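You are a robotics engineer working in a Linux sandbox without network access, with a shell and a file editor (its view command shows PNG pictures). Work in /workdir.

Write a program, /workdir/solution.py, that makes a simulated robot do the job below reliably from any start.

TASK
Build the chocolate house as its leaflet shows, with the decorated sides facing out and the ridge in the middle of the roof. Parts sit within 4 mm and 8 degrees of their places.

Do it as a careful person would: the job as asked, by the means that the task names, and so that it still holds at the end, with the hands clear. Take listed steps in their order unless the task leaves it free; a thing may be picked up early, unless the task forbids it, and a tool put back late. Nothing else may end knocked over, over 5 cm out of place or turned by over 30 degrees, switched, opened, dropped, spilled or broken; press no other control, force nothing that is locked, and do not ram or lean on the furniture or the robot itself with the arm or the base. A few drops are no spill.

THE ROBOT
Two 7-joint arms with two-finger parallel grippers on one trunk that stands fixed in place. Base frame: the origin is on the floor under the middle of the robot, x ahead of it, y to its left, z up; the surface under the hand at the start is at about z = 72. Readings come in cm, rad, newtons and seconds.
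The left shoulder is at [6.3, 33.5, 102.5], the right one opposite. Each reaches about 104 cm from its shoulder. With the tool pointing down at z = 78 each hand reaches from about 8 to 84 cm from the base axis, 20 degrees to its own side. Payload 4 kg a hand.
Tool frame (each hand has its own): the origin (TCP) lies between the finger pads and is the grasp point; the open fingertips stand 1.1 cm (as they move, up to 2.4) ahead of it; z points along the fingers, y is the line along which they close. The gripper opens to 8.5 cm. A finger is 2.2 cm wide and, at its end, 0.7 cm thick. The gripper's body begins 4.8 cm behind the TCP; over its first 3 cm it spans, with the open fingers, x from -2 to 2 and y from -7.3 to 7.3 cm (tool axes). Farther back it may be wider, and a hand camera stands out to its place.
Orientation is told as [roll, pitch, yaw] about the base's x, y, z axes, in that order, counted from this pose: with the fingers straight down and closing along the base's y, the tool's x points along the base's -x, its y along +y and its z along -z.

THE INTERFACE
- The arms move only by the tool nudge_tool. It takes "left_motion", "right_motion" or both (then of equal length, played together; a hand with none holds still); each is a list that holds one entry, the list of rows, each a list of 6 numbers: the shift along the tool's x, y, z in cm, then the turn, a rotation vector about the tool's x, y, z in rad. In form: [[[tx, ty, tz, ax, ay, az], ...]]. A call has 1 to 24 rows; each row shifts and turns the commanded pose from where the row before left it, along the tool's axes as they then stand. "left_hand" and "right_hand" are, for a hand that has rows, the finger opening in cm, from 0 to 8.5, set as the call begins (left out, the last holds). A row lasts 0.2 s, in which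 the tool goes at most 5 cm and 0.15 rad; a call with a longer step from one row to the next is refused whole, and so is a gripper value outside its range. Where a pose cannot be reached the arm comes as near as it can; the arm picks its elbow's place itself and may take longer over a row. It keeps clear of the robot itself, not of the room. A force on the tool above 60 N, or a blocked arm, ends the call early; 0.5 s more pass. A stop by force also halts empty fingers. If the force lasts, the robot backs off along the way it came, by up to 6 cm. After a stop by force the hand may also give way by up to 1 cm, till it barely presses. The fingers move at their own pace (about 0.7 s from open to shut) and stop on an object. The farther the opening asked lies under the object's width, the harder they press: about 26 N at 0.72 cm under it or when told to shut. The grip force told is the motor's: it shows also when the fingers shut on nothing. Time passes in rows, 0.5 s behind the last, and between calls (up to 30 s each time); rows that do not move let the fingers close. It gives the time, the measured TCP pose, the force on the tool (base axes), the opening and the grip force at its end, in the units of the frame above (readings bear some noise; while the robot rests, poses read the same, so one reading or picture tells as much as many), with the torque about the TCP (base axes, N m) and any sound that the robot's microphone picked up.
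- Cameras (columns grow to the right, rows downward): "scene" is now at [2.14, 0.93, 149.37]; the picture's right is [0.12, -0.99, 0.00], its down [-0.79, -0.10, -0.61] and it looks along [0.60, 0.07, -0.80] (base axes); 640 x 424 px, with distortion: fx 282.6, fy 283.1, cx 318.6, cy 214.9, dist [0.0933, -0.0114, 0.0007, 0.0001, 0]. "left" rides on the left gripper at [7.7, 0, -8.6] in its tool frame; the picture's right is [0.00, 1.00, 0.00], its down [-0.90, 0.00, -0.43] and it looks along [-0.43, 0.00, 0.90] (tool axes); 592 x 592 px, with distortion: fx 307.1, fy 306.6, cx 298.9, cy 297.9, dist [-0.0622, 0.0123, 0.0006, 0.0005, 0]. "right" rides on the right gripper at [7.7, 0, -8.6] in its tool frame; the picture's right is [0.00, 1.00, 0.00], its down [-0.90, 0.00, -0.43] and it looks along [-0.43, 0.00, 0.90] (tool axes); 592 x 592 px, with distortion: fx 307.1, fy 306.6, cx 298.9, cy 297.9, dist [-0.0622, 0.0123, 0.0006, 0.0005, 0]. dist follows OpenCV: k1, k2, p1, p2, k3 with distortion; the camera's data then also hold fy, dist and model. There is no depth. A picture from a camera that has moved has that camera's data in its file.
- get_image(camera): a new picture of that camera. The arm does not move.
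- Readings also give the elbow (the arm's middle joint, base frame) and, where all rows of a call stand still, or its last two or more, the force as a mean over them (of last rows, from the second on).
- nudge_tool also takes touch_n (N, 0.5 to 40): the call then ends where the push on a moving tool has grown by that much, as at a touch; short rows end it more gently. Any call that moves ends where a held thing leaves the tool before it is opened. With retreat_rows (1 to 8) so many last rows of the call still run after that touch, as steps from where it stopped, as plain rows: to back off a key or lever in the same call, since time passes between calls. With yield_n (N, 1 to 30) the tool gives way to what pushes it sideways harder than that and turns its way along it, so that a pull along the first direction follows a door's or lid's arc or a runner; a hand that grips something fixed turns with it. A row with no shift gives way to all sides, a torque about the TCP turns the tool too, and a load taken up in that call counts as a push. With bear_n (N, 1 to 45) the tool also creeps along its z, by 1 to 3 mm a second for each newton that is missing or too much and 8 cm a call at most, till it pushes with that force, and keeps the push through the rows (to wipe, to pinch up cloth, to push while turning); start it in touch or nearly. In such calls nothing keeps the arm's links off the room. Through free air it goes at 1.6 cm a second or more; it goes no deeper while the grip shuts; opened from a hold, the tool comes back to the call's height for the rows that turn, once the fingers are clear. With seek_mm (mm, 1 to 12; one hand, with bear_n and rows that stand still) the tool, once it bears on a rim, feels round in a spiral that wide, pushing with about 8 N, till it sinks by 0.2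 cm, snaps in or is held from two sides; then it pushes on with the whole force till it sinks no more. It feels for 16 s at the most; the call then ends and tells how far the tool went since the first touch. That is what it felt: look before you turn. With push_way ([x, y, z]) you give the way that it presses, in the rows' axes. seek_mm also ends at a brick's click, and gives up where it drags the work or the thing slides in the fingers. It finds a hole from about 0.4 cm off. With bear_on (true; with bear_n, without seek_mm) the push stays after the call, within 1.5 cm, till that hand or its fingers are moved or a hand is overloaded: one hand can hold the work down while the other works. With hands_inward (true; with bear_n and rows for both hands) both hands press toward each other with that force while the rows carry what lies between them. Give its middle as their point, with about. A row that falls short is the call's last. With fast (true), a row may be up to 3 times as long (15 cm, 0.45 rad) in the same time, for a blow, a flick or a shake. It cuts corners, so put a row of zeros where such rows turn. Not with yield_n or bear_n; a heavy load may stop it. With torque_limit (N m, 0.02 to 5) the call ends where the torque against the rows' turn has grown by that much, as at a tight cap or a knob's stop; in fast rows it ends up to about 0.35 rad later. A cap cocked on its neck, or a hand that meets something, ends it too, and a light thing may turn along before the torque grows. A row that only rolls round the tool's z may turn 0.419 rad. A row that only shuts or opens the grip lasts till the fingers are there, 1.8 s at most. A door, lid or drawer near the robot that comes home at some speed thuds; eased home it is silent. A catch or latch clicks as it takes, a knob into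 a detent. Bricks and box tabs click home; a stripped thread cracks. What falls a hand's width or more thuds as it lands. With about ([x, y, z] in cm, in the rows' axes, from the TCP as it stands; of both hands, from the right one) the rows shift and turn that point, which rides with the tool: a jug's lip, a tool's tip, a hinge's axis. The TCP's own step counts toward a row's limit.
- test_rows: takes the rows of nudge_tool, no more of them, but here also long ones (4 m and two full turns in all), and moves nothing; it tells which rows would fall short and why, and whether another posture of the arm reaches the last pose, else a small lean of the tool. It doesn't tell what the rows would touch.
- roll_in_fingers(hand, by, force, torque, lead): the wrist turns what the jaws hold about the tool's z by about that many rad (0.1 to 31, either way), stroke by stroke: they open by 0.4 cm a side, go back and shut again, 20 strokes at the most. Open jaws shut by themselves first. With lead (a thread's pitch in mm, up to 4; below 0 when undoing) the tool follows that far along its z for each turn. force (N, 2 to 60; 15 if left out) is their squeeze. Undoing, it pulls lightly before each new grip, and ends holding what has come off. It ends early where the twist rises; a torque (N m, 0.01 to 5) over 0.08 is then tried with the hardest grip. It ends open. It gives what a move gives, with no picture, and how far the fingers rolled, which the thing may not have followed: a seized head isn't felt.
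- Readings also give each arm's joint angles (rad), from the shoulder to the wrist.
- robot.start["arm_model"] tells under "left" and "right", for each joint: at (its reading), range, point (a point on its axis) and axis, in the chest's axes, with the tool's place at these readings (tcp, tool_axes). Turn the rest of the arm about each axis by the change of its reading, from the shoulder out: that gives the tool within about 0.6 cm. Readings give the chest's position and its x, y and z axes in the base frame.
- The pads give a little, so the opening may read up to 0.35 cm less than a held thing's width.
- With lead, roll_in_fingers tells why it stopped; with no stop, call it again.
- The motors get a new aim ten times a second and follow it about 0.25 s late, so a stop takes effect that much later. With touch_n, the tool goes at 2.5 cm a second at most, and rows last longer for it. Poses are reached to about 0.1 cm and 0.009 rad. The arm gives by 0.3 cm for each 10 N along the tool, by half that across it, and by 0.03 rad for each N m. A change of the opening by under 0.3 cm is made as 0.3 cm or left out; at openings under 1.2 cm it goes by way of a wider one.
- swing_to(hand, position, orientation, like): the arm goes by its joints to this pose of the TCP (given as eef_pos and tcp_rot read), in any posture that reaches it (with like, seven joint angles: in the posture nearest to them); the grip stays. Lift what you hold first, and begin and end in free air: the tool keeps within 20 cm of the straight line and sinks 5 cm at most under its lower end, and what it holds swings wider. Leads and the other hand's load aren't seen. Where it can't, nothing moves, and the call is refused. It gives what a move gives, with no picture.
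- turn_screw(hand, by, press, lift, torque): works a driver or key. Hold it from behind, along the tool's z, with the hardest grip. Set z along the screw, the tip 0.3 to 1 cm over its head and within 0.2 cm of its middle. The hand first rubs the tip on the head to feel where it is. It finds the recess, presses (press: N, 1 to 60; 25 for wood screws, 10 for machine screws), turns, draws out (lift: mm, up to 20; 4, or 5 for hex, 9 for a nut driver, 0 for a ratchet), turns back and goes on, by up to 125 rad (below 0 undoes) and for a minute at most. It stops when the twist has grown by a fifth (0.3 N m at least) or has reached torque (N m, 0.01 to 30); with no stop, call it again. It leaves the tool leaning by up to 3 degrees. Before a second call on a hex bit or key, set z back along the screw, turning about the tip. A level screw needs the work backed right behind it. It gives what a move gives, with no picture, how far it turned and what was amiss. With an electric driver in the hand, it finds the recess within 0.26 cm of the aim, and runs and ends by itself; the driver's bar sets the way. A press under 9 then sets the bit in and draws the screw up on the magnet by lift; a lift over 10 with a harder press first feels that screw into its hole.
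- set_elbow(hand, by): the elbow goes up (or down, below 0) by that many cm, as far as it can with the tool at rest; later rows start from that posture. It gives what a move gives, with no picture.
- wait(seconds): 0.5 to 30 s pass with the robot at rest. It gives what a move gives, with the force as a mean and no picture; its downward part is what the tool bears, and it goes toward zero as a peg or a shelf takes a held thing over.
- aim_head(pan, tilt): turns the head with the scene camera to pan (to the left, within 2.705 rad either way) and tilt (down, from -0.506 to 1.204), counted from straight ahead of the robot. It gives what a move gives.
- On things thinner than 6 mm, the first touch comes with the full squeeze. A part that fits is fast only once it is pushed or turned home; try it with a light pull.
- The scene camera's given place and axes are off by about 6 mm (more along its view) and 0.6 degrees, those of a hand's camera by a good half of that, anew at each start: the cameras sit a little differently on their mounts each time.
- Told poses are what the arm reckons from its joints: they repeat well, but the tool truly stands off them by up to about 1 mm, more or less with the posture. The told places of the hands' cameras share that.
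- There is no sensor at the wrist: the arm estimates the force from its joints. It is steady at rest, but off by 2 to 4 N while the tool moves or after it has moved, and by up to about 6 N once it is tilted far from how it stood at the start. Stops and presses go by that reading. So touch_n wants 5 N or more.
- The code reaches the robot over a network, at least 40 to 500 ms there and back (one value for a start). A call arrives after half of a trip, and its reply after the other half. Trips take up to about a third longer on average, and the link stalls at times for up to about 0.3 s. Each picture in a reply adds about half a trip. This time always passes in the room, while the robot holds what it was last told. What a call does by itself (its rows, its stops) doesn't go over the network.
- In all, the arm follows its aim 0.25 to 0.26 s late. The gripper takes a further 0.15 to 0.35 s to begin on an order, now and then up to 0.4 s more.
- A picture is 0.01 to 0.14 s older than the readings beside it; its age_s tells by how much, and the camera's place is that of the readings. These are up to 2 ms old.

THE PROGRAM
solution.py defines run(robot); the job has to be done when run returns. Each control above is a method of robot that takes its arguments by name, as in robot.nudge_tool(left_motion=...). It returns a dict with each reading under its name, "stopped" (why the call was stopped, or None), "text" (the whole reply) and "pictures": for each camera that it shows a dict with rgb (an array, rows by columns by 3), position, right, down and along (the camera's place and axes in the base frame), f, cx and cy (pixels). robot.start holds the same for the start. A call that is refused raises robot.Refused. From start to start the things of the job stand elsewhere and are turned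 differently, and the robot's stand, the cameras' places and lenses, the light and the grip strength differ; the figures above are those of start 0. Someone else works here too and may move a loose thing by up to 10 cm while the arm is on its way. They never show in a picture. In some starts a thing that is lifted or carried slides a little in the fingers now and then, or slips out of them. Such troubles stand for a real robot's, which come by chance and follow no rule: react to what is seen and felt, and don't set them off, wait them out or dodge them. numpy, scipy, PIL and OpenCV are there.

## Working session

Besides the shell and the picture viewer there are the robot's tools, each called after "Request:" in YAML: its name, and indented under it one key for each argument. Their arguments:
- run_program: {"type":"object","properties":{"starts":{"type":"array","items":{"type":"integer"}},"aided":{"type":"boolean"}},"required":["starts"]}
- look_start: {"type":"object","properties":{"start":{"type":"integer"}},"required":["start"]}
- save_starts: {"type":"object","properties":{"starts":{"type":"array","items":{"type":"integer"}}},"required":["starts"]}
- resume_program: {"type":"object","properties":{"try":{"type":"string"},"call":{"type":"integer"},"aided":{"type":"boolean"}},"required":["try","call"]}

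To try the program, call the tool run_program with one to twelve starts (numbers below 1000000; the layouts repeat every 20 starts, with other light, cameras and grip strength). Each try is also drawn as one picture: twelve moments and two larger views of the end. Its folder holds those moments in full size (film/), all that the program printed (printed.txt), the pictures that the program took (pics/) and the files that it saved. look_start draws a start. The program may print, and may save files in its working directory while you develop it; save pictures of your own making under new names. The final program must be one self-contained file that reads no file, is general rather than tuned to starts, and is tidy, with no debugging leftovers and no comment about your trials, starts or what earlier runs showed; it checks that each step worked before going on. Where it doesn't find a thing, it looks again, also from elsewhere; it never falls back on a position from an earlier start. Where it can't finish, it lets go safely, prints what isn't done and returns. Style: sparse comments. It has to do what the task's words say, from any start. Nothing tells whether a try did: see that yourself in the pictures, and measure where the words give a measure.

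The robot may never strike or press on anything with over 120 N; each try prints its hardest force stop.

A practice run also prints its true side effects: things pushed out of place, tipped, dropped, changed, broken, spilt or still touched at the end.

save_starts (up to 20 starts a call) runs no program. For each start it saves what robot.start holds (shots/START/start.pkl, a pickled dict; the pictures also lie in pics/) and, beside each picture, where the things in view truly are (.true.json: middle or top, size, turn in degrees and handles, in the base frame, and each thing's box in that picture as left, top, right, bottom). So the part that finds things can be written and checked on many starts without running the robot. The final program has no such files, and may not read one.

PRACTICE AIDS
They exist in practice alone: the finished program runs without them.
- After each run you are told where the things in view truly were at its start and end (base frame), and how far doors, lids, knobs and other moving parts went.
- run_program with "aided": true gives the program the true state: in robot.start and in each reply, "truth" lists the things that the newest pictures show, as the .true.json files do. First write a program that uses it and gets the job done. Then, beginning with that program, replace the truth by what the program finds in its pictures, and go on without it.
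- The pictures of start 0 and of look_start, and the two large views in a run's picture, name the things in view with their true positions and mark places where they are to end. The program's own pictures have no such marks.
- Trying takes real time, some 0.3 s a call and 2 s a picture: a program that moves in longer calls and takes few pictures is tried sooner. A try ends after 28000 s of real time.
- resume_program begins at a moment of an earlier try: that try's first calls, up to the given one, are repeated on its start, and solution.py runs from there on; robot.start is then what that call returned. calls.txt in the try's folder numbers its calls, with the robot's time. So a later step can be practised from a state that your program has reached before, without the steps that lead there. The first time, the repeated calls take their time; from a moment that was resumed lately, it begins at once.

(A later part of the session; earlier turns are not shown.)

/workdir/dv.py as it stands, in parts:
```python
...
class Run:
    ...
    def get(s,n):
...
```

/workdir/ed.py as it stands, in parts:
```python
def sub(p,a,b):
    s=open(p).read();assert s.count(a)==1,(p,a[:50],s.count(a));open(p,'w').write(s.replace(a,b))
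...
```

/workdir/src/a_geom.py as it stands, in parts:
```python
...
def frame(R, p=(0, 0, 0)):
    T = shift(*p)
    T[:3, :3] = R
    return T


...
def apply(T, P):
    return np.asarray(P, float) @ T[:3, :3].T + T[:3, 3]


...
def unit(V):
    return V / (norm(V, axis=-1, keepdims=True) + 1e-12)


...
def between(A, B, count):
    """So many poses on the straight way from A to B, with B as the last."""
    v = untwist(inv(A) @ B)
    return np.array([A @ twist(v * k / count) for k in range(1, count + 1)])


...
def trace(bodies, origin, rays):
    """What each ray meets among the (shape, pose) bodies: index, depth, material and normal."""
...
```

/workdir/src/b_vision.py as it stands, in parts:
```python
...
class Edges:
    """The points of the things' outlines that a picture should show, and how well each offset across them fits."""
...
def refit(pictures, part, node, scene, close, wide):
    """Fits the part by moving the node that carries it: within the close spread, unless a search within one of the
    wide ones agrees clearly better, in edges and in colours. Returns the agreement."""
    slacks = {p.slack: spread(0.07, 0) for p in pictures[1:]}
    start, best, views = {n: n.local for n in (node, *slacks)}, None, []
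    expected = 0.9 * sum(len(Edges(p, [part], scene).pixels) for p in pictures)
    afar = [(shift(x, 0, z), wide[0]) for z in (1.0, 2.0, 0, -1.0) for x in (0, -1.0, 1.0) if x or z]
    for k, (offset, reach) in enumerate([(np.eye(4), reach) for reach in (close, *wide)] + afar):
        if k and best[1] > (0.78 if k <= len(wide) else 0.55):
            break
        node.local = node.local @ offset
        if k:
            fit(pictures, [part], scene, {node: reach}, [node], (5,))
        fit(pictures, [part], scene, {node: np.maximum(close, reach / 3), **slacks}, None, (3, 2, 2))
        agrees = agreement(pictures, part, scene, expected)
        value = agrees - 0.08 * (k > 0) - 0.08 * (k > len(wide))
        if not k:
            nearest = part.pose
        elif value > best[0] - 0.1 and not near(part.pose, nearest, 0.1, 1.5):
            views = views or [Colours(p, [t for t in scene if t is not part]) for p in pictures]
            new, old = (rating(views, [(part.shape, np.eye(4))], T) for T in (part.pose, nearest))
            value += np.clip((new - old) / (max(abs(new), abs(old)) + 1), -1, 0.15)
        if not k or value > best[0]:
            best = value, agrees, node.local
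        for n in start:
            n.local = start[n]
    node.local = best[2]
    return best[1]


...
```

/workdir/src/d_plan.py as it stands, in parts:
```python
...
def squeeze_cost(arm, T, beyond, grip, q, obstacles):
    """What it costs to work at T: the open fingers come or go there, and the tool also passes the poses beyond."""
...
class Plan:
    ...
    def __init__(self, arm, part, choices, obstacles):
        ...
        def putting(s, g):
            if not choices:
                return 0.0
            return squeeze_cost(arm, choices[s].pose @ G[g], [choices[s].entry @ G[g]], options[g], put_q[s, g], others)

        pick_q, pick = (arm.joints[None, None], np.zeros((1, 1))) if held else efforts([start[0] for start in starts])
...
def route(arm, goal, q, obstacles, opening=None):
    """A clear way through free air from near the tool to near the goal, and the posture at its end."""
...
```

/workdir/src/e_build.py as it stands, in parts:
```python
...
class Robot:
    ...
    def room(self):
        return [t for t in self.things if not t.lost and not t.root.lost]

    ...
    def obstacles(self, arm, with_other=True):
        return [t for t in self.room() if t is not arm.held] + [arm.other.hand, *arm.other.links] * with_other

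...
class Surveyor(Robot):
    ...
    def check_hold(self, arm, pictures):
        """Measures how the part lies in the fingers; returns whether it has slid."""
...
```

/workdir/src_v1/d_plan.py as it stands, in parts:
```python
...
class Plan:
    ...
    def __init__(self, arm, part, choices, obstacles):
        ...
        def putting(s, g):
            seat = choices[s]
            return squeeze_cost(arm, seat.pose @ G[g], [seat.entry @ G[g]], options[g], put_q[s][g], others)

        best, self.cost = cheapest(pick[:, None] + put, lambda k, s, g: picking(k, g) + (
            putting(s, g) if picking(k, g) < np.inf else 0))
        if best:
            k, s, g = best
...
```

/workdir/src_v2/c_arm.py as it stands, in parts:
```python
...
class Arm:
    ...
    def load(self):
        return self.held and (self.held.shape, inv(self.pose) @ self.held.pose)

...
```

```bash
cd /workdir && sed -n 300,570p src/e_build.py; cat src/z_dev.py; cat ed.py mk.sh fk.sh lg.sh
```

```text
    """Whether the part is as near to the pose as the task asks. A tree's spin doesn't show."""
    T = part.pose
    if part.name == "tree":
        return norm(part.middle - apply(rest, part.shape.centre)) < 0.4 and T[:3, 2] @ rest[:3, 2] > np.cos(np.radians(7))
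    return near(T @ shift(*part.shape.centre), rest @ shift(*part.shape.centre), 0.4, 5.5)


class Builder(Surveyor):
    # Offsets (along, across, degrees) at which a part is offered to its slot. A tree can spin unseen in the fingers.
    OFFERS = [(0, 0, 0), (0.16, 0, 0), (-0.16, 0, 0), (0, 0.13, 0), (0, -0.13, 0), (0, 0, 0), (0.3, 0, 0), (-0.3, 0, 0)]
    SPINS = [(0, 0, 0), (0, 0, 0), (0, 0, 4), (0, 0, -4), (0.1, 0, 0), (-0.1, 0, 0), (0, 0.1, 0), (0, -0.1, 0), (0, 0, 8), (0, 0, -8)]

    def __init__(self, robot):
        super().__init__(robot)
        self.built = {}

    def take(self, plan):
        arm, part, grip = plan.arm, plan.part, plan.grip
        giver = arm.other if plan.meeting else None

        def tool():
            return part.pose @ turn("x", plan.lean) @ grip.pose

        def look(reach):
            if giver:
                self.check_hold(giver, [giver.picture(), arm.picture()])
            else:
                self.measure([arm.picture()], part.root, reach)

        if giver:
            self.travel(giver, *plan.meeting)
        elif (part.middle - arm.other.pose[:3, 3])[1] * arm.outward < 12:
            self.park(arm.other)
        opening = min(8.5, round(grip.opening + 0.25 * abs(plan.lean), 1))
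        self.approach(arm, tool() @ grip.away, plan.pick_q, opening, 0 if giver else 8)
        if plan.seat and not giver:
            self.post_watcher(plan)
        look(0.6)
        arm.move(between(arm.pose, tool() @ grip.away, 2)[0], step=2.0)
        self.creep(arm, [tool() @ grip.away] + [tool()] * (not part.loose and not giver))
        if part.loose or giver:
            look(0.35)
            self.creep(arm, [tool() @ grip.away, tool()])
        else:
            look(0.25)
        if not near(arm.pose, tool(), 1.0, 5):
            raise Trouble(f"the {part.name} has moved")
        if not near(arm.pose, tool(), 0.2, 1.2):
            arm.move(tool(), step=0.5)
        arm.set_fingers(0.0)
        if abs(arm.width - grip.width) > 0.35:
            self.release(arm, grip)
            part.lost = not giver
            raise Trouble(f"the fingers missed the {part.name}")
        up = Z if part.loose else part.pose[:3, 2] - np.radians(plan.lean) * part.pose[:3, 1]
        part.local = part.local @ turn("x", plan.lean)
        if giver:
            giver.let_go()
        self.clasp(arm, part, grip)
        if giver:
            self.release(giver, giver.grip)
        else:
            arm.move(shift(*1.5 * up) @ arm.pose, step=0.6)

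    def clasp(self, arm, part, grip):
        """The part rides with the hand from now on, squared by the pads."""
        pads = Thing("pads", shift(z=fingertip(grip.width) - 1.2), arm.hand)
        ideal = inv(grip.pose)
        off = untwist(inv(pads.pose) @ part.pose @ inv(ideal) @ pads.local) * (1, 0, 1, 0, 1, 0)
        part.parent, part.local = pads, twist(off) @ inv(pads.local) @ ideal
        arm.held, arm.grip = part, grip

    def release(self, arm, grip):
        if arm.held:
            arm.let_go()
        arm.set_fingers(grip.opening)
        arm.move(arm.pose @ grip.away, step=0.6)

    def post_watcher(self, plan):
        """Brings the other hand's camera to where it will see the part over its seat."""
        arm = plan.arm
        end = plan.seat.hover @ (inv(arm.load[1]) if arm.held else plan.grip.pose)
        poses, joints = sweep(arm, arm.pose, arm.joints, raised(end, 6), plan.put_q)
        keep_off = [ghost for T, q in [(end, plan.put_q), *zip(poses[::-5], joints[::-5])]
                    for ghost in ghosts(arm.bodies(T, q, plan.grip.opening))]
        plan.watched = self.watch(arm.other, Thing(plan.part.name, plan.seat.hover),
                                  lambda direction: 0.1 + min(0.7, abs(direction @ end[:3, 1])), (25, 36, 47), keep_off, 14)
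        if not plan.watched:
            self.park(arm.other)

    def put(self, plan):
        arm, part, seat = plan.arm, plan.part, plan.seat

        def tool(pose):
            return pose @ inv(part.pose) @ arm.pose

        def look(reach):
            pictures = [arm.picture(), arm.other.picture() if plan.watched else self.overview()]
            self.measure(pictures, seat.board, reach)
            return pictures

        def check_grip(reach):
            if self.check_hold(arm, look(reach)) and Plan(arm, part, [seat], self.room()).cost == np.inf:
                raise Trouble(f"the {part.name} has slid in the fingers")

        def home():
            sunk = apply(part.pose, part.shape.centre)[2] - apply(seat.pose, part.shape.centre)[2] < 0.35
            return sunk and (part.name == "tree" or near(part.pose, seat.pose, 0.6, 4.5))

        def offer(offset):
            for _ in range(3):
                check_grip(0.25)
                close = near(part.pose, seat.hover @ offset, 0.3, 1.5)
                arm.move(tool(seat.hover @ offset), step=0.5)
                if close:
                    break
            above, inside = arm.pose, False
            try:
                arm.move(tool(raised(seat.pose, 0.0 if seat.slotted else 0.08) @ offset), step=0.2, touch_n=6)
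                # A part that meets the slot's rim can give way in the fingers without being felt.
                if home():
                    self.check_hold(arm, look(0.25))
                    inside = home()
            finally:
                if not inside:
                    arm.move(above, step=0.5)
            return inside

        self.approach(arm, tool(seat.entry), plan.put_q, height=2.5)
        if not plan.watched:
            self.post_watcher(plan)
        check_grip(0.6)
        self.creep(arm, [tool(seat.entry), tool(seat.hover)])
        if not any(offer(spot(*offset)) for offset in (self.SPINS if part.name == "tree" else self.OFFERS)):
            if part.name == "tree":
                part.local = part.local @ turn("z", 18)
            raise Trouble(f"the {part.name} does not go in")
        self.release(arm, arm.grip)
        part.parent, part.local = seat.board, seat.rest
        if seat.place is not None:
            self.built[seat.place] = part
        self.check_seated([part], look(0.25))

    def check_seated(self, parts, pictures):
        for part in parts:
            rest, local = part.pose, part.local
            agrees = refit(pictures, part, part, self.scene(), spread(0.06, 1), [spread(0.25, 3), spread(0.5, 8)])
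            if agrees > 0.35 and sits(part, rest):
                part.local = local
            else:
                self.built = {place: t for place, t in self.built.items() if t is not part}
                part.set_down(part.pose if agrees > 0.5 else rest)
                part.lost = True
        if any(part.lost for part in parts):
            raise Trouble(f"the {next(part.name for part in parts if part.lost)} does not sit right")

    def adopt(self, part):
        """Counts a part that has been found anew as built if it sits in its place."""
        for place in self.open_places():
            for seat in seats(self.base, place) if PLACES[place][0] == part.name else []:
                if part.loose and sits(part, self.base.pose @ seat.rest):
                    part.parent, part.local, self.built[place] = self.base, seat.rest, part

    def best_plan(self, arms, part, choices):
        return min((Plan(arm, part, choices, self.room()) for arm in arms), key=lambda plan: plan.cost)

    def plan_for(self, arms, part, choices):
        """The best plan to get the part to one of the seats, if need be by way of a holder's slot."""
        plan = self.best_plan(arms, part, choices)
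        if plan.cost < 8:
            return plan
        others = [t for t in self.room() if t is not part]
        stages = spare_seats(part, self.room())
        for seat in stages:
            seat.cost += min(Plan(arm, Thing(part.name, seat.rest, seat.board), choices, others).cost for arm in self.arms)
        return self.best_plan(arms, part, choices + [seat for seat in stages if seat.cost < np.inf])

    def choose(self, places):
        """The plan for the next part of a step. A part that is held or has fallen goes first."""
        parts = [t for t in self.room() if t.name == PLACES[places[0]][0] and t not in self.built.values()]
        choices = [seat for place in places for seat in seats(self.base, place)]
        for arm in self.arms:
            if arm.held:
                choices = [seat for place in places for seat in seats(self.base, place, (0, -3.5, 3.5))]
                plan = self.plan_for([arm], arm.held, choices)
                return plan if plan.cost < 25 else self.plan_for([arm.other], arm.held, choices)
        for part in parts:
            if part.loose:
                plan = self.plan_for(self.arms, part, choices)
                return plan if plan.cost < 25 else self.best_plan(self.arms, part, [])
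        plans = {(i, k): self.best_plan(self.arms, part, seats(self.base, place))
                 for i, part in enumerate(parts) for k, place in enumerate(places)}

        def total(key):
            rest = plans.get((1 - key[0], 1 - key[1]))
            return plans[key].cost + (0.9 * min(rest.cost, 50) if rest else 0)

        plan = plans[min(plans, key=total)]
        return plan if plan.cost < np.inf else min((self.plan_for(self.arms, t, choices) for t in parts), key=lambda p: p.cost)

    def open_places(self):
        return [place for place in range(len(PLACES)) if place not in self.built]

    def advance(self):
        """Does the next thing that is needed; returns whether the house is finished."""
        for thing in self.things:
            if thing.lost:
                self.find(thing)
                self.adopt(thing)
        if not all(arm.calibrated for arm in self.arms):
            for arm in self.arms:
                if not arm.calibrated:
                    self.calibrate(arm)
            self.calibrate_head()
        places = self.open_places()
        if not places:
            return self.inspect()
        plan = self.choose([place for place in places if PLACES[place][0] == PLACES[places[0]][0]])
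        if plan.cost == np.inf:
            raise Trouble(f"there is no grip for the {plan.part.name}")
        if not plan.arm.held:
            self.take(plan)
        if plan.seat:
            self.put(plan)
        return False

    def inspect(self):
        self.clear_view()
        pictures = self.look_at(self.base, [])
        pictures += self.look_at(self.base, pictures)
        if pictures:
            self.measure(pictures, self.base, 0.6)
            self.check_seated(list(self.built.values()), pictures)
        return True

    def build(self):
        tries, trouble = Counter(), None
        while True:
            stage = len(self.built)
            tries[stage] += 1
            if tries[stage] > 12:
                raise Stuck(trouble or "no try brought it further")
            try:
                if trouble and tries[stage] % 3 == 0:
                    self.review()
                if self.advance():
                    return
            except Trouble as cause:
                trouble = cause

    def stand_down(self):
        """Lowers what a hand still holds till it rests, lets it go, and takes the hands away."""
        for arm in self.arms:
            with suppress(Trouble):
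                if arm.held:
                    height = apply(arm.held.pose, arm.held.shape.corners)[:, 2].min() - TABLE_Z
                    arm.move(raised(arm.pose, -height), step=0.4, touch_n=6)
                    self.release(arm, arm.grip)
        self.clear_view()


def run(robot):
    builder = Builder(robot)
    try:
        builder.build()
    except Stuck as cause:
        missing = [PLACES[place][0] for place in builder.open_places()]
        print(f"Not finished: {cause}. Not in place: {', '.join(missing) or 'none that is known'}.")
    builder.stand_down()

# ---- DEV
import pickle as _pk, time as _tm, traceback as _tb, io as _io
np.set_printoptions(precision=2, suppress=True, linewidth=200)
_D = dict(npic=0, nfit=0, ncall=0, t=0, truth=None, b=None)
_log = open("log.txt", "w")
def LOG(*a):
    print("[%d %.0fs]" % (_D["ncall"], _D["t"]), *a, file=_log, flush=True)
_CL = ("Shape", "Thing", "Picture", "Arm", "Builder", "Grip", "Seat", "Plan")
def _plain(o, memo):
    if id(o) in memo: return memo[id(o)]
    if isinstance(o, Shape):
        for n, s in SHAPES.items():
            if s is o: return ("@shape", n)
        if hasattr(o, "key"): return ("@gripper", o.key)
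    if isinstance(o, _Robot): return None
    if type(o).__name__ in _CL:
        r = memo[id(o)] = {"@": type(o).__name__}
        for k, v in o.__dict__.items():
            r[k] = ("@rgb", o.idx) if k == "rgb" else None if k.startswith("_") else _plain(v, memo)
        return r
    if isinstance(o, dict): return {"@dict": [(_plain(k, memo), _plain(v, memo)) for k, v in o.items()]}
    if isinstance(o, set): return {"@set": [_plain(v, memo) for v in o]}
    if isinstance(o, (list, tuple)): return [_plain(v, memo) for v in o]
    return None if callable(o) else o
_snaps = open("snaps.pkl", "wb")
def SNAP(tag, **k):
    _D["nfit"] += 1
    _pk.dump((_D["nfit"], tag, _plain(dict(k, call=_D["ncall"]), {})), _snaps); _snaps.flush()
    return _D["nfit"]
_g0 = gripper
def gripper(o):
    s = _g0(o); s.key = o; return s
_pi = Picture.__init__
def _pinit(self, data, *a):
    _pi(self, data, *a); self.idx = _D["npic"]
Picture.__init__ = _pinit
DROP_P = {"wall": .35, "gable": .35, "door": .4, "roof slab": .35, "ridge": .6, "tree": .4, "fence": .4}
_rng = np.random.default_rng(); _dropped = set()
def _maybe_drop(s, n, k):
    if n != "nudge_tool" or not _D.get("trav"): return None
    arm = _D["trav"]; key = arm.side + "_motion"
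    if not arm.held or key not in k or len(k[key][0]) < 6 or arm.held in _dropped or "touch_n" in k: return None
    _dropped.add(arm.held)
    if _rng.random() >= DROP_P.get(arm.held.name, 0): return None
    rows = k[key][0]; i = int(_rng.integers(1, len(rows) - 1))
    s.r.nudge_tool(**{key: [rows[:i]]}); s.r.nudge_tool(**{key: [rows[i:i + 3]], arm.side + "_hand": min(8.5, arm.width + 2.5)})
    o = s.r.nudge_tool(**{key: [[[0] * 6] * 4], arm.side + "_hand": 0}); _D["ncall"] += 2
    o["stopped"] = "DEV DROP"; print("[%d] DROP" % _D["ncall"], arm.held.name, end="; ")
    return o
class _Robot:
    def __init__(s, r): s.r = r; s.start = r.start; s.Refused = r.Refused
    def __getattr__(s, n):
        def f(**k):
            try: o = _maybe_drop(s, n, k) or getattr(s.r, n)(**k)
            except s.Refused as e:
                LOG("  REFUSED", n, e); raise
            _D["ncall"] += 1; _D["t"] = o.get("time", _D["t"])
            if n == "get_image":
                _D["npic"] += 1
                if "truth" in o: _D["truth"] = o["truth"]; SNAP("truth", idx=_D["npic"], truth=repr(o["truth"]))
            else:
                for arm in _D["b"].arms:
                    h = arm.side
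                    if h + "_motion" in k or k.get("hand") == h:
                        e = ""
                        if h + "_motion" in k:
                            T = arm.pose
                            for r in k[h + "_motion"][0]: T = T @ twist(r)
                            R = Rot.from_euler("xyz", o[h + "_tcp_rot"]).as_matrix() @ DOWN
                            e = "d %s err %s %.1f" % (T[:3, 3] - arm.pose[:3, 3], o[h + "_eef_pos"] - T[:3, 3], apart(T, frame(R))[1])
                        snd = [l for l in o.get("text", "").split("\n") if "sound" in l or "heard" in l]
                        LOG("   ", n[:5], h[0], len(k[h + "_motion"][0]) if h + "_motion" in k else "", np.array(o[h + "_eef_pos"]), e, "q", np.array(o[h + "_joint angles"]), "w", o[h + "_width"], "F", o[h + "_ft_force"], (o["stopped"] or "")[:110], *snd)
            return o
        return f
def _wrap(cls, name, pre=None, post=None):
    f = getattr(cls, name) if cls else globals().get(name)
    def g(*a, **k):
        c = pre(*a, **k) if pre else None
        t = _tm.time()
        try: r = f(*a, **k)
        except (Trouble, Stuck) as e:
            if not getattr(e, "seen", 0): e.seen = 1; LOG("TROUBLE in", name, e); print("[%d] trouble in" % _D["ncall"], name + ":", e)
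            raise
        if post: post(c, r, _tm.time() - t, *a, **k)
        return r
    setattr(cls, name, g) if cls else globals().__setitem__(name, g)
def _v(T):
    v = untwist(T); return "%s %s" % (v[:3], np.degrees(v[3:]).round(1))
def _truth(t):
    c = [x for x in _D["truth"] or [] if x["name"].endswith(t.name)]
    if not c: return ""
    x = min(c, key=lambda x: norm(x["centre"] - t.middle))
    return "TRUE off %s yaw %s/%.0f tilt %s/%.0f" % (t.middle - x["centre"], x["yaw"], np.degrees(np.arctan2(t.pose[1, 0], t.pose[0, 0])), x["tilt"], np.degrees(np.arccos(min(1, t.pose[2, 2]))))
def _fit_pre(pictures, things, scene, free, search=None, reaches=(5, 3, 2, 2)):
    return SNAP("fit", pictures=pictures, things=things, scene=scene, free=free, search=search, reaches=reaches), {n: n.local for n in free}
def _fit_post(c, r, dt, pictures, things, scene, free, *a, **k):
    LOG(" fit#%d" % c[0], [p.idx for p in pictures], "%.2f" % share(r), " ".join("%s %d/%d" % (t.name[-5:], *r[t]) for t in things if r[t][1])[:80], "|", "; ".join(n.name[-6:] + " " + _v(inv(c[1][n]) @ n.local) for n in free))
_wrap(None, "fit", _fit_pre, _fit_post)
_wrap(Builder, "__init__", lambda s, r: _D.update(b=s))
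_wrap(Builder, "take", lambda s, p, *a: LOG("TAKE#%d" % SNAP("take", b=s, plan=p), p.part.name, p.arm.side, "cost %.1f" % p.cost, "lean", p.lean, "meet" * bool(p.meeting), "at", p.part.pose[:3, 3], "grip", p.grip.pose[:3, 3], p.grip.pose[:3, 2], p.grip.pose[:3, 1], "q", p.pick_q, "->", p.put_q))
_wrap(Builder, "put", lambda s, p, *a: LOG("PUT#%d" % SNAP("put", b=s, plan=p), p.part.name, p.seat.board.name, p.seat.local[:3, 3], "q", p.put_q, "FACE %.2f" % abs(unit(apply(p.arm.other.pose, p.arm.other.camera[:3, 3]) - p.seat.hover[:3, 3]) @ (p.seat.hover @ inv(p.arm.load[1]))[:3, 1])), lambda c, r, dt, s, p: LOG("DONE", p.part.name, _truth(p.part)))
_wrap(Builder, "post_watcher", None, lambda c, r, dt, s, p: LOG("POSTED", p.watched))
_wrap(Builder, "calibrate", None, lambda c, r, dt, s, arm: LOG("MOUNT", arm.side, _v(arm.mount.local)))
_wrap(Builder, "travel", lambda s, arm, goal, q, *a: _D.update(trav=arm) or LOG("  travel#%d" % SNAP("travel", b=s, arm=arm, goal=goal, q=q, a=a), arm.side, goal[:3, 3], "q", q), lambda *a, **k: _D.update(trav=None))
_wrap(Builder, "watch", None, lambda c, r, dt, s, arm, *a: LOG("  watch %.1fs" % dt, r, (arm.pose @ arm.camera)[:3, 3]))
_wrap(Builder, "locate", lambda s, t, p, reach: SNAP("locate", b=s, thing=t, pictures=p, reach=reach), lambda c, r, dt, s, t, p, reach: LOG("LOCATE#%d %.1fs" % (c, dt), t.name, "%.2f" % r, t.middle, t.pose[:3, 1], _truth(t)))
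_wrap(Builder, "find", None, lambda c, r, dt, s, t: LOG("FOUND", t.name, t.middle, t.pose[:3, 1], t.pose[:3, 2], _truth(t)))
def _hold_post(c, r, dt, s, arm, p):
    LOG(" HOLD#%d" % c[0], "SLID" * r, _v(inv(c[1]) @ arm.held.parent.local), _truth(arm.held))
    if r: print("[%d] slid" % _D["ncall"], arm.held.name, _v(inv(c[1]) @ arm.held.parent.local))
_wrap(Builder, "check_hold", lambda s, arm, p: (SNAP("hold", b=s, arm=arm, pictures=p), arm.held.parent.local), _hold_post)
_wrap(None, "refit", lambda p, part, node, *a: node.local, lambda c, r, dt, p, part, node, *a: LOG(" REFIT %.2f" % r, part.name, "seated" * (node is part), _v(inv(c) @ node.local), _truth(part)))
_wrap(Builder, "check_seated", lambda s, parts, p: LOG("SEATED#%d" % SNAP("seated", b=s, parts=parts, pictures=p)))
_wrap(Builder, "choose", lambda s, p: SNAP("choose", b=s, places=p), lambda c, r, dt, s, p: LOG("CHOOSE#%d %.1fs" % (c, dt)))
_wrap(Builder, "advance"); _wrap(Builder, "review", lambda s: LOG("REVIEW")); _wrap(Builder, "build")
_run = run
def run(robot):
    t0 = _tm.time(); c0 = _tm.process_time()
    try: _run(_Robot(robot))
    except Exception:
        LOG(_tb.format_exc()); print(_tb.format_exc()[-600:])
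    print("DEV built %d calls %d pics %d sim %.0fs real %.0fs cpu %.0fs" % (len(_D["b"].built), _D["ncall"], _D["npic"], _D["t"], _tm.time() - t0, _tm.process_time() - c0))
def sub(p,a,b):
    s=open(p).read();assert s.count(a)==1,(p,a[:50],s.count(a));open(p,'w').write(s.replace(a,b))
def between_(p,a,b,new):
    s=open(p).read();i=s.index(a);j=s.index(b,i);open(p,'w').write(s[:i]+new+s[j:])
g='src/a_geom.py';v='src/b_vision.py';c='src/c_arm.py';d='src/d_plan.py';e='src/e_build.py';z='src/z_dev.py'
#!/bin/bash
cd /workdir
if [ "$1" = final ]; then cat src/[a-g]*.py > solution.py; else cat src/[a-g]*.py src/z_dev.py > solution.py; fi
python3 -m py_compile solution.py && wc -l solution.py
#!/bin/bash
export OMP_NUM_THREADS=1 OPENBLAS_NUM_THREADS=1
cd /workdir
echo "$@" | tr ' ' '\n' | xargs -P2 -I{} sh -c 'o=$(python3 fake.py {} 2>&1 | grep -v -E "swing|no truth" | tail -3); echo "{} $(grep -o "FACE.*" /tmp/fake/{}/log.txt | cut -c7- | tr "\n" " ") F$(grep -c "watch.*False" /tmp/fake/{}/log.txt) $o"'
#!/bin/bash
# lg.sh RUN from to : log lines between two call numbers, without fits and joint angles
awk -v a=$2 -v b=$3 '{n=substr($1,2)+0} n>=a&&n<=b' runs/$1/log.txt | grep -v -E " fit#|REFIT.*[^d] \[" | sed -E 's/ q \[[^]]*\]//; s/ +/ /g' | cut -c1-${4:-170}
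```

```bash
cd /workdir && cat g21.py b1.py dv.py; ls runs | tail -30
```

```text
from dv import *
import sys
ims=[]
for a in sys.argv[1:]:
    name,n=a.split(':');r=Run(name);k=r.get(int(n));b,arm,pics=k['b'],k['arm'],k['pictures'];part=arm.held
    P=part.middle
    for stage in (0,1):
        for p in pics:
            R=int(1.5*part.shape.radius*p.focal[0]/norm(p.pose[:3,3]-P))
            ims.append(cv2.resize(overlay(p,[part,arm.hand] if 0 else None,380/2/R,around(p,P,R),.6,Edges(p,[part],b.scene())),(380,380)))
        print(part.middle,agreement(pics,part,b.scene(),0),[len(Edges(p,[part],b.scene()).pixels) for p in pics])
        if not stage: b.check_hold(arm,pics)
save('v/a.png',tile(ims,4))
# benchmark of check_hold on logged pictures
from dv import *
import sys
def job(name):
    rng=np.random.default_rng(1)
    r=Run(name);holds=[n for n,(t,_) in r.snaps.items() if t=='hold'];last=None;cnt=0;out=[];N=Counter()
    for n in holds:
        k=r.get(n);b,arm,pics=k['b'],k['arm'],k['pictures'];part=arm.held;pads=part.parent
        key=(len(b.built),);cnt=cnt+1 if key==last else 0;last=key
        if cnt>1: continue
        tr=[x for p in pics for x in r.truth.get(p.idx,[]) if x['name'].endswith(part.name)]
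        if not tr: continue
        c=min(tr,key=lambda x:norm(x['centre']-part.middle))['centre']
        e0=norm(part.middle-c);b.check_hold(arm,pics);e1=norm(part.middle-c);good=pads.local;G=part.pose;N['n']+=1
        if e1>.3: out.append('%s:%d %s BAD %.2f>%.2f'%(name,n,part.name,e0,e1));continue
        for j in range(2):
            v=rng.normal(size=2);v=v/norm(v)*rng.uniform(.3,1.3)
            pads.local=good@twist([v[0],0,v[1],0,np.radians(rng.normal()*5),0]);b.check_hold(arm,pics)
            d,ang=apart(G,part.pose);N['p']+=1
            if d>.25 or ang>4: N[part.name]+=1
    return out,N
if __name__=='__main__':
    from multiprocessing import Pool
    T=Counter()
    with Pool(2) as p:
        for o,N in p.imap(job,sys.argv[1:]): T+=N;[print(x) for x in o]
    print(dict(T))
import pickle, json, time, os
for f in sorted(os.listdir('/workdir/src')):
    if f[0] in 'abcdefg' and f.endswith('.py'): exec(compile(open('/workdir/src/'+f).read(),f,'exec'))
np.set_printoptions(precision=2,suppress=True,linewidth=180)
def loadp(p,mount=None):
    o=pickle.load(open(p,'rb')); pic=Picture(list(o['pictures'].values())[0],mount); pic.o=o; pic.cam=list(o['pictures'])[0]; return pic
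def save(n,im): cv2.imwrite(n,np.ascontiguousarray(np.clip(im,0,255).astype(np.uint8)[:,:,::-1]))
def tile(ims,n):
    h=max(i.shape[0] for i in ims);w=max(i.shape[1] for i in ims)
    ims=[np.pad(i,((0,h-i.shape[0]),(0,w-i.shape[1]),(0,0))) for i in ims];ims+=[ims[0]*0]*(-len(ims)%n)
    return np.vstack([np.hstack(ims[i:i+n]) for i in range(0,len(ims),n)])
def overlay(pic,scene,z=2,crop=None,g=.6,dots=None):
    H,W=pic.rgb.shape[:2];x0,y0,x1,y1=crop or (0,0,W,H)
    U,V=np.meshgrid(x0+(np.arange(int((x1-x0)*z))+.5)/z-.5,y0+(np.arange(int((y1-y0)*z))+.5)/z-.5);px=np.stack([U,V],-1)
    im=(np.clip(pic.sample(px),0,255)/255)**g*255
    if scene:
        idx,d,m,up=trace([(t.shape,t.pose) for t in scene],pic.pose[:3,3],pic.rays(px))
        L=(idx*100+m).reshape(U.shape);e=np.zeros(U.shape,bool);e[:-1]|=L[1:]!=L[:-1];e[:,:-1]|=L[:,1:]!=L[:,:-1]
        im[e]=im[e]*.3+np.array([0,255,255])*.7
    im=np.ascontiguousarray(im)
    if dots is not None:
        off,st=dots.measure(2)
        for p,o,s in zip(dots.pixels,off,st):
            cv2.circle(im,(int((p[0]-x0+.5)*z),int((p[1]-y0+.5)*z)),1,(0,255,0) if abs(o)<1 and s>3 else (255,0,0),-1)
    return im
def around(pic,P,r):
    c=pic.project(np.array(P,float));return (int(c[0]-r),int(c[1]-r),int(c[0]+r),int(c[1]+r))
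def world(truth):
    S=[]
    for t in truth:
        n=t['name'].replace('chocolate ','').replace('house ','')
        if n in('base','wall holder','roof holder','ridge','leaflet'):
            h=Thing(n,spot(*t['centre'][:2],t['yaw'],72-SHAPES[n].low[2]));S.append(h)
            S+=[Thing(k,spot(x,y),h) for k,x,y in STOCK.get(n,[])]
    return S
def alltruth(i):
    th={}
    for c in ['scene','left','right']:
        for t in json.load(open(f'/workdir/shots/{i}/pics/000_{c}.true.json'))['things']: th[(t['name'],tuple(t['centre']))]=t
    return list(th.values())
def handthing(st,h,w=None):
    g=Thing('hand',frame(Rot.from_euler('xyz',st[h+'_tcp_rot']).as_matrix()@DOWN,st[h+'_eef_pos']));g.shape=gripper(round(min(8.5,st[h+'_width']),1));return g

import glob,ast
class Run:
    def __init__(s,name):
        s.dir=sorted(glob.glob(f'/workdir/runs/{name}*'))[0];s.snaps={};s.truth={}
        f=open(s.dir+'/snaps.pkl','rb')
        while True:
            try:n,tag,d=pickle.load(f)
            except Exception:break
            s.snaps[n]=(tag,d)
            if tag=='truth':
                d=dict(d['@dict']);s.truth[d['idx']]=ast.literal_eval(d['truth'])
        s.files=[p for p in sorted(glob.glob(s.dir+'/pics/*.png'),key=lambda p:int(os.path.basename(p).split('_')[0])) if not os.path.basename(p).startswith('000')]
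    def rgb(s,i): return cv2.imread(s.files[i-1])[:,:,::-1].astype(np.float32)
    def pic(s,i):
        d=json.load(open(s.files[i-1][:-4]+'.json'));d['rgb']=s.rgb(i);p=Picture(d);p.idx=i;return p
    def get(s,n):
        memo={}
        def un(o):
            if isinstance(o,tuple) and o and isinstance(o[0],str) and o[0][0]=='@':
                return SHAPES[o[1]] if o[0]=='@shape' else gripper(o[1]) if o[0]=='@gripper' else (s.rgb(o[1]) if o[1] else np.zeros((592,592,3),np.float32))
            if isinstance(o,dict):
                if id(o) in memo:return memo[id(o)]
                if '@set' in o:return {un(v) for v in o['@set']}
                if '@dict' in o:return {un(k):un(v) for k,v in o['@dict']}
                r=memo[id(o)]=object.__new__(globals()[o['@']])
                for k,v in o.items():
                    if k!='@':r.__dict__[k]=un(v)
                return r
            if isinstance(o,list):return [un(v) for v in o]
            return o
        return un(s.snaps[n][1])
def vv(T):
    v=untwist(T);return "%s %s"%(v[:3],np.degrees(v[3:]).round(1))
def showfit(run,n,z=3,r=110,refit=True,full=False,g=.6):
    k=run.get(n);k.pop('call',0);st={x:x.local for x in k['free']}
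    if refit:
        f=fit(**k);print(n,[(t.name,int(a),int(b)) for t,(a,b) in f.items() if b],[(x.name,vv(inv(st[x])@x.local)) for x in st])
    t=k['things'][0];ims=[]
    for p in k['pictures']:
        crop=None if full else around(p,apply(t.pose,t.shape.centre),r)
        ims.append(overlay(p,k['scene'],z,crop,g,Edges(p,k['things'],k['scene'])))
    return ims
005_start2
005_start3
007_start1
007_start3
008_start10
008_start11
008_start4
008_start5
008_start6
008_start7
008_start8
008_start9
009_start12
009_start13
009_start14
009_start15
009_start16
009_start17
009_start18
009_start19
010_start17
011_start17
012_start20
012_start21
012_start22
012_start23
012_start24
012_start25
012_start26
012_start27
```

```bash
cd /workdir && cat > t1.py <<'EOF'
from dv import *
import sys
name,n=sys.argv[1].split(':');r=Run(name);k=r.get(int(n));b,arm,pics=k['b'],k['arm'],k['pictures'];part=arm.held
a0=agreement
def agreement(pictures,part,scene,expected):
    v=a0(pictures,part,scene,expected);print('agree %.2f'%v,part.middle,[len(Edges(p,[part],scene).pixels) for p in pictures],expected);return v
r0=rating
def rating(*a):
    v=r0(*a);print('  rating',v);return v
b.check_hold(arm,pics)
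EOF
python3 t1.py 012_start22:317; python3 g21.py 012_start22:317
```

```text
[52.57  4.9  75.36] 0.42231327430187293 [0, 10]
[53.21  5.1  76.21] 0.5012797765331422 [0, 11]
```

View /workdir/v/a.png

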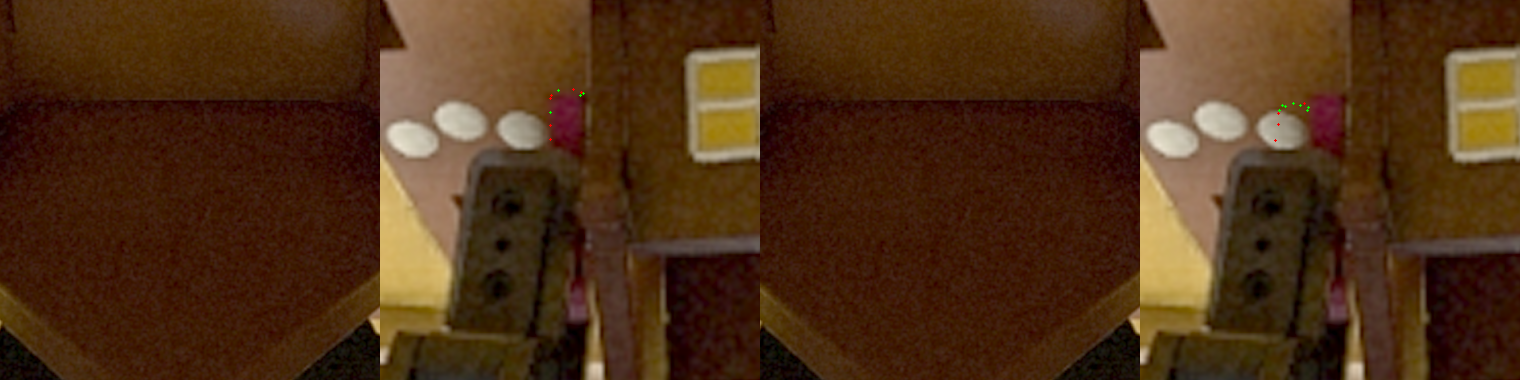

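```bash
cd /workdir && cat > t1.py <<'EOF'
from dv import *
import sys,dv
name,n=sys.argv[1].split(':');r=Run(name);k=r.get(int(n));b,arm,pics=k['b'],k['arm'],k['pictures'];part=arm.held
a0=agreement
def ag(pictures,part,scene,expected):
    v=a0(pictures,part,scene,expected);print('agree %.2f'%v,part.middle,[len(Edges(p,[part],scene).pixels) for p in pictures],expected);return v
r0=rating
def ra(*a):
    v=r0(*a);print('  rating',v);return v
dv.agreement=ag;dv.rating=ra
b.check_hold(arm,pics)
EOF
python3 t1.py 012_start22:317
```

```text
agree 0.37 [52.57  4.9  75.38] [0, 10] 9.0
agree 0.45 [52.73  4.95 75.41] [0, 10] 9.0
  rating -0.6752641960380705
  rating -0.7907043120298518
agree 0.42 [54.01  5.37 75.46] [0, 8] 9.0
  rating -0.5065017558803004
  rating -0.7795676066132324
agree 0.31 [53.89  5.33 75.45] [0, 9] 9.0
agree 0.49 [52.8   4.97 74.39] [0, 5] 9.0
agree 0.47 [53.89  5.32 74.28] [0, 5] 9.0
agree 0.42 [51.24  4.42 74.33] [7, 0] 9.0
agree 0.50 [52.76  4.95 73.38] [0, 5] 9.0
agree 0.39 [53.87  5.31 73.3 ] [0, 5] 9.0
agree 0.42 [51.36  4.52 73.45] [12, 0] 9.0
agree 0.30 [54.05  5.38 75.36] [0, 8] 9.0
agree 0.43 [51.62  4.59 75.49] [0, 0] 9.0
agree 0.61 [53.21  5.1  76.21] [0, 11] 9.0
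  rating -0.3841011768307309
  rating -0.8351473097349109
```

```bash
cd /workdir && for r in runs/*/; do grep -H -B4 "slipped out" $r/log.txt 2>/dev/null | grep -v "DEV DROP" | grep -E "no longer|left|lost|slipped|held" | grep -v -E "TROUBLE|travel|fit#" | sed -E 's/ q \[[^]]*\]//; s/ +/ /g' | cut -c1-260; done; python3 -c "import mujoco" ; python3 -c "import pybullet"; python3 -c "import numba"; which gcc cc g++
```

```text
runs/009_start16//log.txt-[159 297s] nudge r 24 [56.68 -4.58 84.94] d [ 15.99 -17.98 8.11] err [-5.7 8.11 -4.68] 80.5 w 0.0 F [0.0, 0.5, 1.6] stopped in row 13 (right hand): the held thing left the tool; the commanded pose is now the measured one
runs/012_start26//log.txt-[44 107s] nudge r 24 [54.89 -0.34 84.32] d [ 4.71 13.4 -0.02] err [-0.85 -3.4 -0.02] 26.6 w 0.0 F [-1.2, -3.1, -0.3] stopped in row 18 (right hand): the held thing left the tool; the commanded pose is now the measured oneTraceback (most recent call last):
  File "<string>", line 1, in <module>
    import pybullet
ModuleNotFoundError: No module named 'pybullet'
Traceback (most recent call last):
  File "<string>", line 1, in <module>
    import numba
ModuleNotFoundError: No module named 'numba'
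which: no gcc in (/usr/local/sbin:/usr/local/bin:/usr/sbin:/usr/bin:/sbin:/bin)
which: no cc in (/usr/local/sbin:/usr/local/bin:/usr/sbin:/usr/bin:/sbin:/bin)
which: no g++ in (/usr/local/sbin:/usr/local/bin:/usr/sbin:/usr/bin:/sbin:/bin)
```

```bash
cd /workdir && python3 -c "import mujoco; print(mujoco.__version__)"; ls runs/009_start16 | head -20; cat g20.py | head -30; grep -n "slipped" runs/*/printed.txt | cut -c1-200 | head
```

```text
3.10.0
calls.txt
film
film.png
log.txt
pics
printed.txt
snaps.pkl
solution.py
from dv import *
import re,sys
ims=[]
for name in sys.argv[1:]:
    name,_,nth=name.partition(':')
    r=Run(name);L=open(r.dir+'/log.txt').read().split('\n')
    ends=[i for i,l in enumerate(L) if 'FOUND' in l or 'not to be found' in l][5:]
    i=ends[int(nth or -1)]
    loc=[l for l in L[:i] if 'LOCATE#' in l][-1];print(name,L[i][:170])
    k=r.get(int(re.search(r'#(\d+)',loc).group(1)));b,t=k['b'],k['thing']
    b.locate(t,k['pictures'],k['reach'])
    c=[x for x in r.truth[k['pictures'][-1].idx] if x['name'].endswith(t.name)];P=min(c,key=lambda x:norm(x['centre']-t.middle))['centre'] if c else t.middle
    for p in k['pictures'][-2:]:
        R=int(11*307/norm(p.pose[:3,3]-P))
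        ims.append(cv2.resize(overlay(p,[t],2,around(p,P,R),.7),(380,380),interpolation=cv2.INTER_AREA))
save('v/a.png',tile(ims,4))
runs/009_start16/printed.txt:1:[159] trouble in travel: the door slipped out of the fingers
runs/012_start20/printed.txt:1:[44] DROP wall; [45] trouble in travel: the wall slipped out of the fingers
runs/012_start21/printed.txt:2:[230] DROP ridge; [231] trouble in travel: the ridge slipped out of the fingers
runs/012_start21/printed.txt:3:[285] DROP tree; [286] trouble in travel: the tree slipped out of the fingers
runs/012_start22/printed.txt:1:[74] DROP wall; [75] trouble in travel: the wall slipped out of the fingers
runs/012_start23/printed.txt:1:[45] DROP wall; [46] trouble in travel: the wall slipped out of the fingers
runs/012_start24/printed.txt:1:[69] DROP wall; [70] trouble in travel: the wall slipped out of the fingers
runs/012_start24/printed.txt:2:[191] DROP gable; [192] trouble in travel: the gable slipped out of the fingers
runs/012_start24/printed.txt:3:[257] DROP door; [258] trouble in travel: the door slipped out of the fingers
runs/012_start25/printed.txt:1:[71] DROP wall; [72] trouble in travel: the wall slipped out of the fingers
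```

```bash
cd /workdir && cat > drops.py <<'EOF'
# offline: let held parts fall on my own model of the scene, keep where they come to rest
from dv import *
import mujoco,sys
def geoms(name,shape,assets,attr):
    s=''
    V=shape.corners;k=0
    for j,(planes,lo,hi) in enumerate(shape.hulls):
        if (hi-lo).min()<0.1: continue
        P=V[(V@planes[:,:3].T+planes[:,3]).max(1)<1e-3]
        key=f'{name}_{j}'.replace(' ','');assets[key]=' '.join('%.5f'%x for x in (P/100).ravel())
        s+=f'<geom type="mesh" mesh="{key}" {attr}/>'
    return s
def pq(T):
    q=Rot.from_matrix(T[:3,:3]).as_quat();return 'pos="%f %f %f" quat="%f %f %f %f"'%(*T[:3,3]/100,q[3],*q[:3])
def fall(part,T,others,rng):
    A={};body=''
    for t in others: body+=f'<body {pq(t.pose)}>'+geoms(t.name,t.shape,A,'')+'</body>'
    body+=f'<body name="p" {pq(T)}><freejoint/>'+geoms(part.name,part.shape,A,'density="1300"')+'</body>'
    xml='<mujoco><option timestep="0.001" cone="elliptic"/><default><geom friction="0.5 0.005 0.0002" condim="6" solref="0.004 1"/></default><asset>'+''.join(f'<mesh name="{k}" vertex="{v}"/>' for k,v in A.items())+'</asset><worldbody><geom type="plane" size="2 2 .1" pos="0 0 0.72"/>'+body+'</worldbody></mujoco>'
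    m=mujoco.MjModel.from_xml_string(xml);d=mujoco.MjData(m);d.qvel[:3]=rng.normal(size=3)*.06;d.qvel[3:]=rng.normal(size=3)*1.0
    mujoco.mj_step(m,d,1800)
    return frame(Rot.from_quat(np.roll(d.qpos[3:],-1)).as_matrix(),d.qpos[:3]*100)
def job(name):
    r=Run(name);r.rgb=lambda i:np.zeros((592,592,3),np.float32);rng=np.random.default_rng(0);out=[];done=set()
    for n,(tag,_) in r.snaps.items():
        if tag!='travel':continue
        k=r.get(n);b,arm=k['b'],k['arm']
        if not arm.held or len(b.built) in done:continue
        done.add(len(b.built));part=arm.held
        way=route(arm,k['goal'],k['q'],b.obstacles(arm))
        if way is None:continue
        W=np.concatenate([between(arm.pose,way[0][0],3),way[0],[k['goal']]])
        for j in range(2):
            T=W[rng.integers(len(W))]@arm.load[1]
            out.append((name,n,part.name,fall(part,T,[t for t in b.room() if t is not part],rng)))
    return out
if __name__=='__main__':
    from multiprocessing import Pool
    with Pool(2) as p: D=sum(p.map(job,sys.argv[1:]),[])
    pickle.dump(D,open('drops.pkl','wb'));print(Counter(d[2] for d in D))
EOF
export OMP_NUM_THREADS=1 OPENBLAS_NUM_THREADS=1; time python3 drops.py $(ls runs | grep -E "^00[89]") 2>&1 | tail
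```

```text
Traceback (most recent call last):
  File "/workdir/drops.py", line 39, in <module>
    with Pool(2) as p: D=sum(p.map(job,sys.argv[1:]),[])
                             ~~~~~^^^^^^^^^^^^^^^^^^
AttributeError: 'Arm' object has no attribute 'outward'
real	0m21.980s
user	0m37.205s
sys	0m0.773s
```

```bash
cd /workdir && cat > e1.py <<'EOF'
from ed import *
sub(v,"        value = agrees - 0.08 * (k > 0) - 0.08 * (k > len(wide))\n","        value = agrees - (k > 0) * max(0.08, 0.5 - expected / 60) - 0.08 * (k > len(wide))\n")
sub(d,"""            return squeeze_cost(arm, choices[s].pose @ G[g], [choices[s].entry @ G[g]], options[g], put_q[s, g], others)
""","""            seat = choices[s]
            eye = apply(seat.hover @ G[g], arm.camera[:3, 3])
            sight = apply(seat.hover, part.shape.centre) - eye
            blind = trace([(t.shape, t.pose) for t in others], eye, unit(sight)[None])[1][0] < norm(sight)
            return 1.5 * blind + squeeze_cost(arm, seat.pose @ G[g], [seat.entry @ G[g]], options[g], put_q[s, g], others)
""")
sub(z,'DROP_P = {"wall": .35, "gable": .35, "door": .4, "roof slab": .35, "ridge": .6, "tree": .4, "fence": .4}','DROP_P = {}')
EOF
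python3 e1.py && ./mk.sh && cat fake.py | head -70 && ls /tmp/fake/14
```

```text
1812 solution.py
# kinematic stand-in with rendered pictures, to catch plain bugs before a real try
import sys,os,pickle,numpy as np
os.makedirs('/tmp/fake/'+sys.argv[1],exist_ok=True);os.chdir('/tmp/fake/'+sys.argv[1])
sys.path.insert(0,'/workdir');import solution as S,dv
from solution import *
class Fake:
    class Refused(Exception): pass
    def __init__(s,i):
        s.start=pickle.load(open(f'/workdir/shots/{i}/start.pkl','rb'));s.st=dict(s.start);s.arms={h:Arm(s,h) for h in('left','right')};s.truth=dv.alltruth(i)
    def out(s):
        for h,a in s.arms.items():
            s.st[h+'_eef_pos']=a.pose[:3,3];s.st[h+'_tcp_rot']=Rot.from_matrix(a.pose[:3,:3]@DOWN).as_euler('xyz');s.st[h+'_joint angles']=a.joints;s.st[h+'_width']=a.width
        return dict(s.st)
    def nudge_tool(s,**k):
        for h,a in s.arms.items():
            if h+'_motion' in k:
                assert len(k[h+'_motion'][0])<=24
                if h+'_hand' in k: a.width=k[h+'_hand'] or s.grip
                for r in k[h+'_motion'][0]:
                    assert norm(r[:3])<=5 and norm(r[3:])<=.15
                    a.hand.local=a.pose@twist(r);q,m=a.solve(a.pose,a.joints);a.joints=q[0]
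                    if m[0]<-.5: print('unreach',h,a.pose[:3,3],q)
        return s.out()
    def swing_to(s,hand,position,orientation,like):
        a=s.arms[hand];a.hand.local=frame(Rot.from_euler('xyz',orientation).as_matrix()@DOWN,position);a.joints=np.array(like);print('swing');return s.out()
    def aim_head(s,**k): return s.out()
    def get_image(s,camera):
        d=dict(s.start['pictures'][camera])
        if camera!='scene':
            T=s.arms[camera].pose@s.arms[camera].camera;d.update(position=T[:3,3],right=T[:3,0],down=T[:3,1],along=T[:3,2])
        return dict(pictures={camera:d})
S.fit=lambda pictures,things,*a,**k:{t:(90,100) for t in things}
S.agreement=lambda *a:.9
I=int(sys.argv[1]);W={t.name:t for j in (I%20,I%20+20) for t in dv.world(dv.alltruth(j))}
def loc(b,thing,pictures,reach):
    if thing.name in W: b.place(thing,W[thing.name].pose)
    else: print('no truth',thing.name); b.place(thing,spot(50,-30,-90,73.6) if 'holder' in thing.name else spot(88,25,90,72))
    return .9
S.Builder.locate=loc
S.SNAP=lambda *a,**k:0
f=Fake(int(sys.argv[1]));t0=S.Builder.take
def take(b,p,*a): f.grip=p.grip.width;return t0(b,p,*a)
S.Builder.take=take
S.run(f)
log.txt
snaps.pkl
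```

```bash
cd /workdir && ./fk.sh $(seq 0 19) 2>&1 | cut -c1-200
```

```text
0 .89 .89 .74 .65 .90 .94 .52 .55 .46 .46 .60 .75  F0 DEV built 12 calls 362 pics 134 sim 0s real 40s cpu 40s
1 .89 .89 .65 .54 .89 .93 .57 .74 .43 .20 .65 .58  F0 DEV built 12 calls 356 pics 134 sim 0s real 43s cpu 43s
2 .88 .79 .49 .63 .88 .89 .56 .66 .26 .31 .65 .45  F0 DEV built 12 calls 355 pics 134 sim 0s real 39s cpu 39s
3 .88 .88 .61 .50 .88 .90 .56 .88 .26 .29 .69 .78  F0 unreach left [ 29.25  20.63 101.59] [[ 0.06 -0.18 -0.47  2.12  0.04  1.04 -3.05]]
unreach left [ 29.14  20.57 102.  ] [[-0.15 -0.23 -0.61  2.12 -0.03  1.04 -3.05]]
DEV built 12 calls 366 pics 134 sim 0s real 40s cpu 39s
5 .88 .79 .57 .71 .75 .71 .55 .22 .30 .33 .67 .67  F0 DEV built 12 calls 352 pics 134 sim 0s real 42s cpu 42s
4 .57 .70 .77 .77 .50 .55 .79 .50 .65 .40 .50 .68  F0 DEV built 12 calls 358 pics 134 sim 0s real 48s cpu 48s
6 .89 .79 .67 .67 .73 .93 .52 .57 .43 .43 .51 .61  F0 DEV built 12 calls 361 pics 134 sim 0s real 40s cpu 40s
7 .87 .87 .62 .62 .89 .92 .55 .88 .46 .25 .46 .67  F0 DEV built 12 calls 365 pics 134 sim 0s real 41s cpu 40s
9 .89 .79 .53 .53 .47 .98 .55 .72 .38 .38 .75 .75  F0 DEV built 12 calls 356 pics 134 sim 0s real 41s cpu 40s
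8 .88 .78 .61 .60 .88 .90 .64 .68 .51 .29 .43 .78  F0 DEV built 12 calls 362 pics 134 sim 0s real 44s cpu 43s
11 .89 .79 .69 .58 .89 .94 .57 .60 .20 .36 .63 .50  F0 DEV built 12 calls 359 pics 134 sim 0s real 41s cpu 40s
10 .89 .89 .71 .71 .89 .95 .57 .63 .36 .25 .80 .66  F0 DEV built 12 calls 353 pics 134 sim 0s real 42s cpu 41s
12 .89 .89 .69 .69 .89 .94 .54 .54 .35 .22 .81 .64  F0 DEV built 12 calls 362 pics 134 sim 0s real 45s cpu 44s
13 .88 .78 .61 .59 .88 .89 .56 .46 .27 .30 .43 .79  F0 DEV built 12 calls 374 pics 134 sim 0s real 45s cpu 45s
14 .86 .77 .63 .50 .79 .96 .62 .73 .78 .24 .21 .66  F1 DEV built 12 calls 363 pics 134 sim 0s real 50s cpu 50s
15 .63 .77 .88 .64 .19 .50 .79 .81 .64 .89 .52 .24  F1 DEV built 12 calls 362 pics 134 sim 0s real 52s cpu 52s
17 .89 .89 .67 .56 .89 .92 .53 .31 .39 .44 .51 .52  F0 unreach left [ 34.99   8.75 103.38] [[ 0.55 -0.13 -0.12  2.16 -0.05  0.6  -3.05]]
DEV built 12 calls 357 pics 134 sim 0s real 43s cpu 42s
16 .88 .78 .61 .74 .79 .89 .64 .43 .30 .03 .69 .86  F2 DEV built 12 calls 366 pics 134 sim 0s real 66s cpu 66s
18 .89 .79 .45 .60 .89 .91 .54 .54 .42 .47 .59 .59  F0 DEV built 12 calls 363 pics 134 sim 0s real 44s cpu 43s
19 .89 .89 .67 .67 .90 .95 .53 .56 .39 .44 .51 .52  F0 DEV built 12 calls 363 pics 134 sim 0s real 43s cpu 42s
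```

```bash
cd /workdir && cat > e1.py <<'EOF'
from ed import *
sub('fake.py',"S.SNAP=lambda *a,**k:0","SN=S.SNAP;S.SNAP=lambda tag,**k:SN(tag,**k) if tag=='travel' and k['arm'].held else 0")
sub('dv.py',"s.dir=sorted(glob.glob(f'/workdir/runs/{name}*'))[0];","s.dir=name if name[0]=='/' else sorted(glob.glob(f'/workdir/runs/{name}*'))[0];")
EOF
python3 e1.py; ./fk.sh $(seq 0 19) >/dev/null 2>&1; ls -la /tmp/fake/3
```

```text
total 1204
drwxr-xr-x  2 agent agent    4096 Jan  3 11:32 .
drwxr-xr-x 22 agent agent    4096 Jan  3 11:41 ..
-rw-r--r--  1 agent agent   49104 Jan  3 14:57 log.txt
-rw-r--r--  1 agent agent 1171849 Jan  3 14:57 snaps.pkl
```

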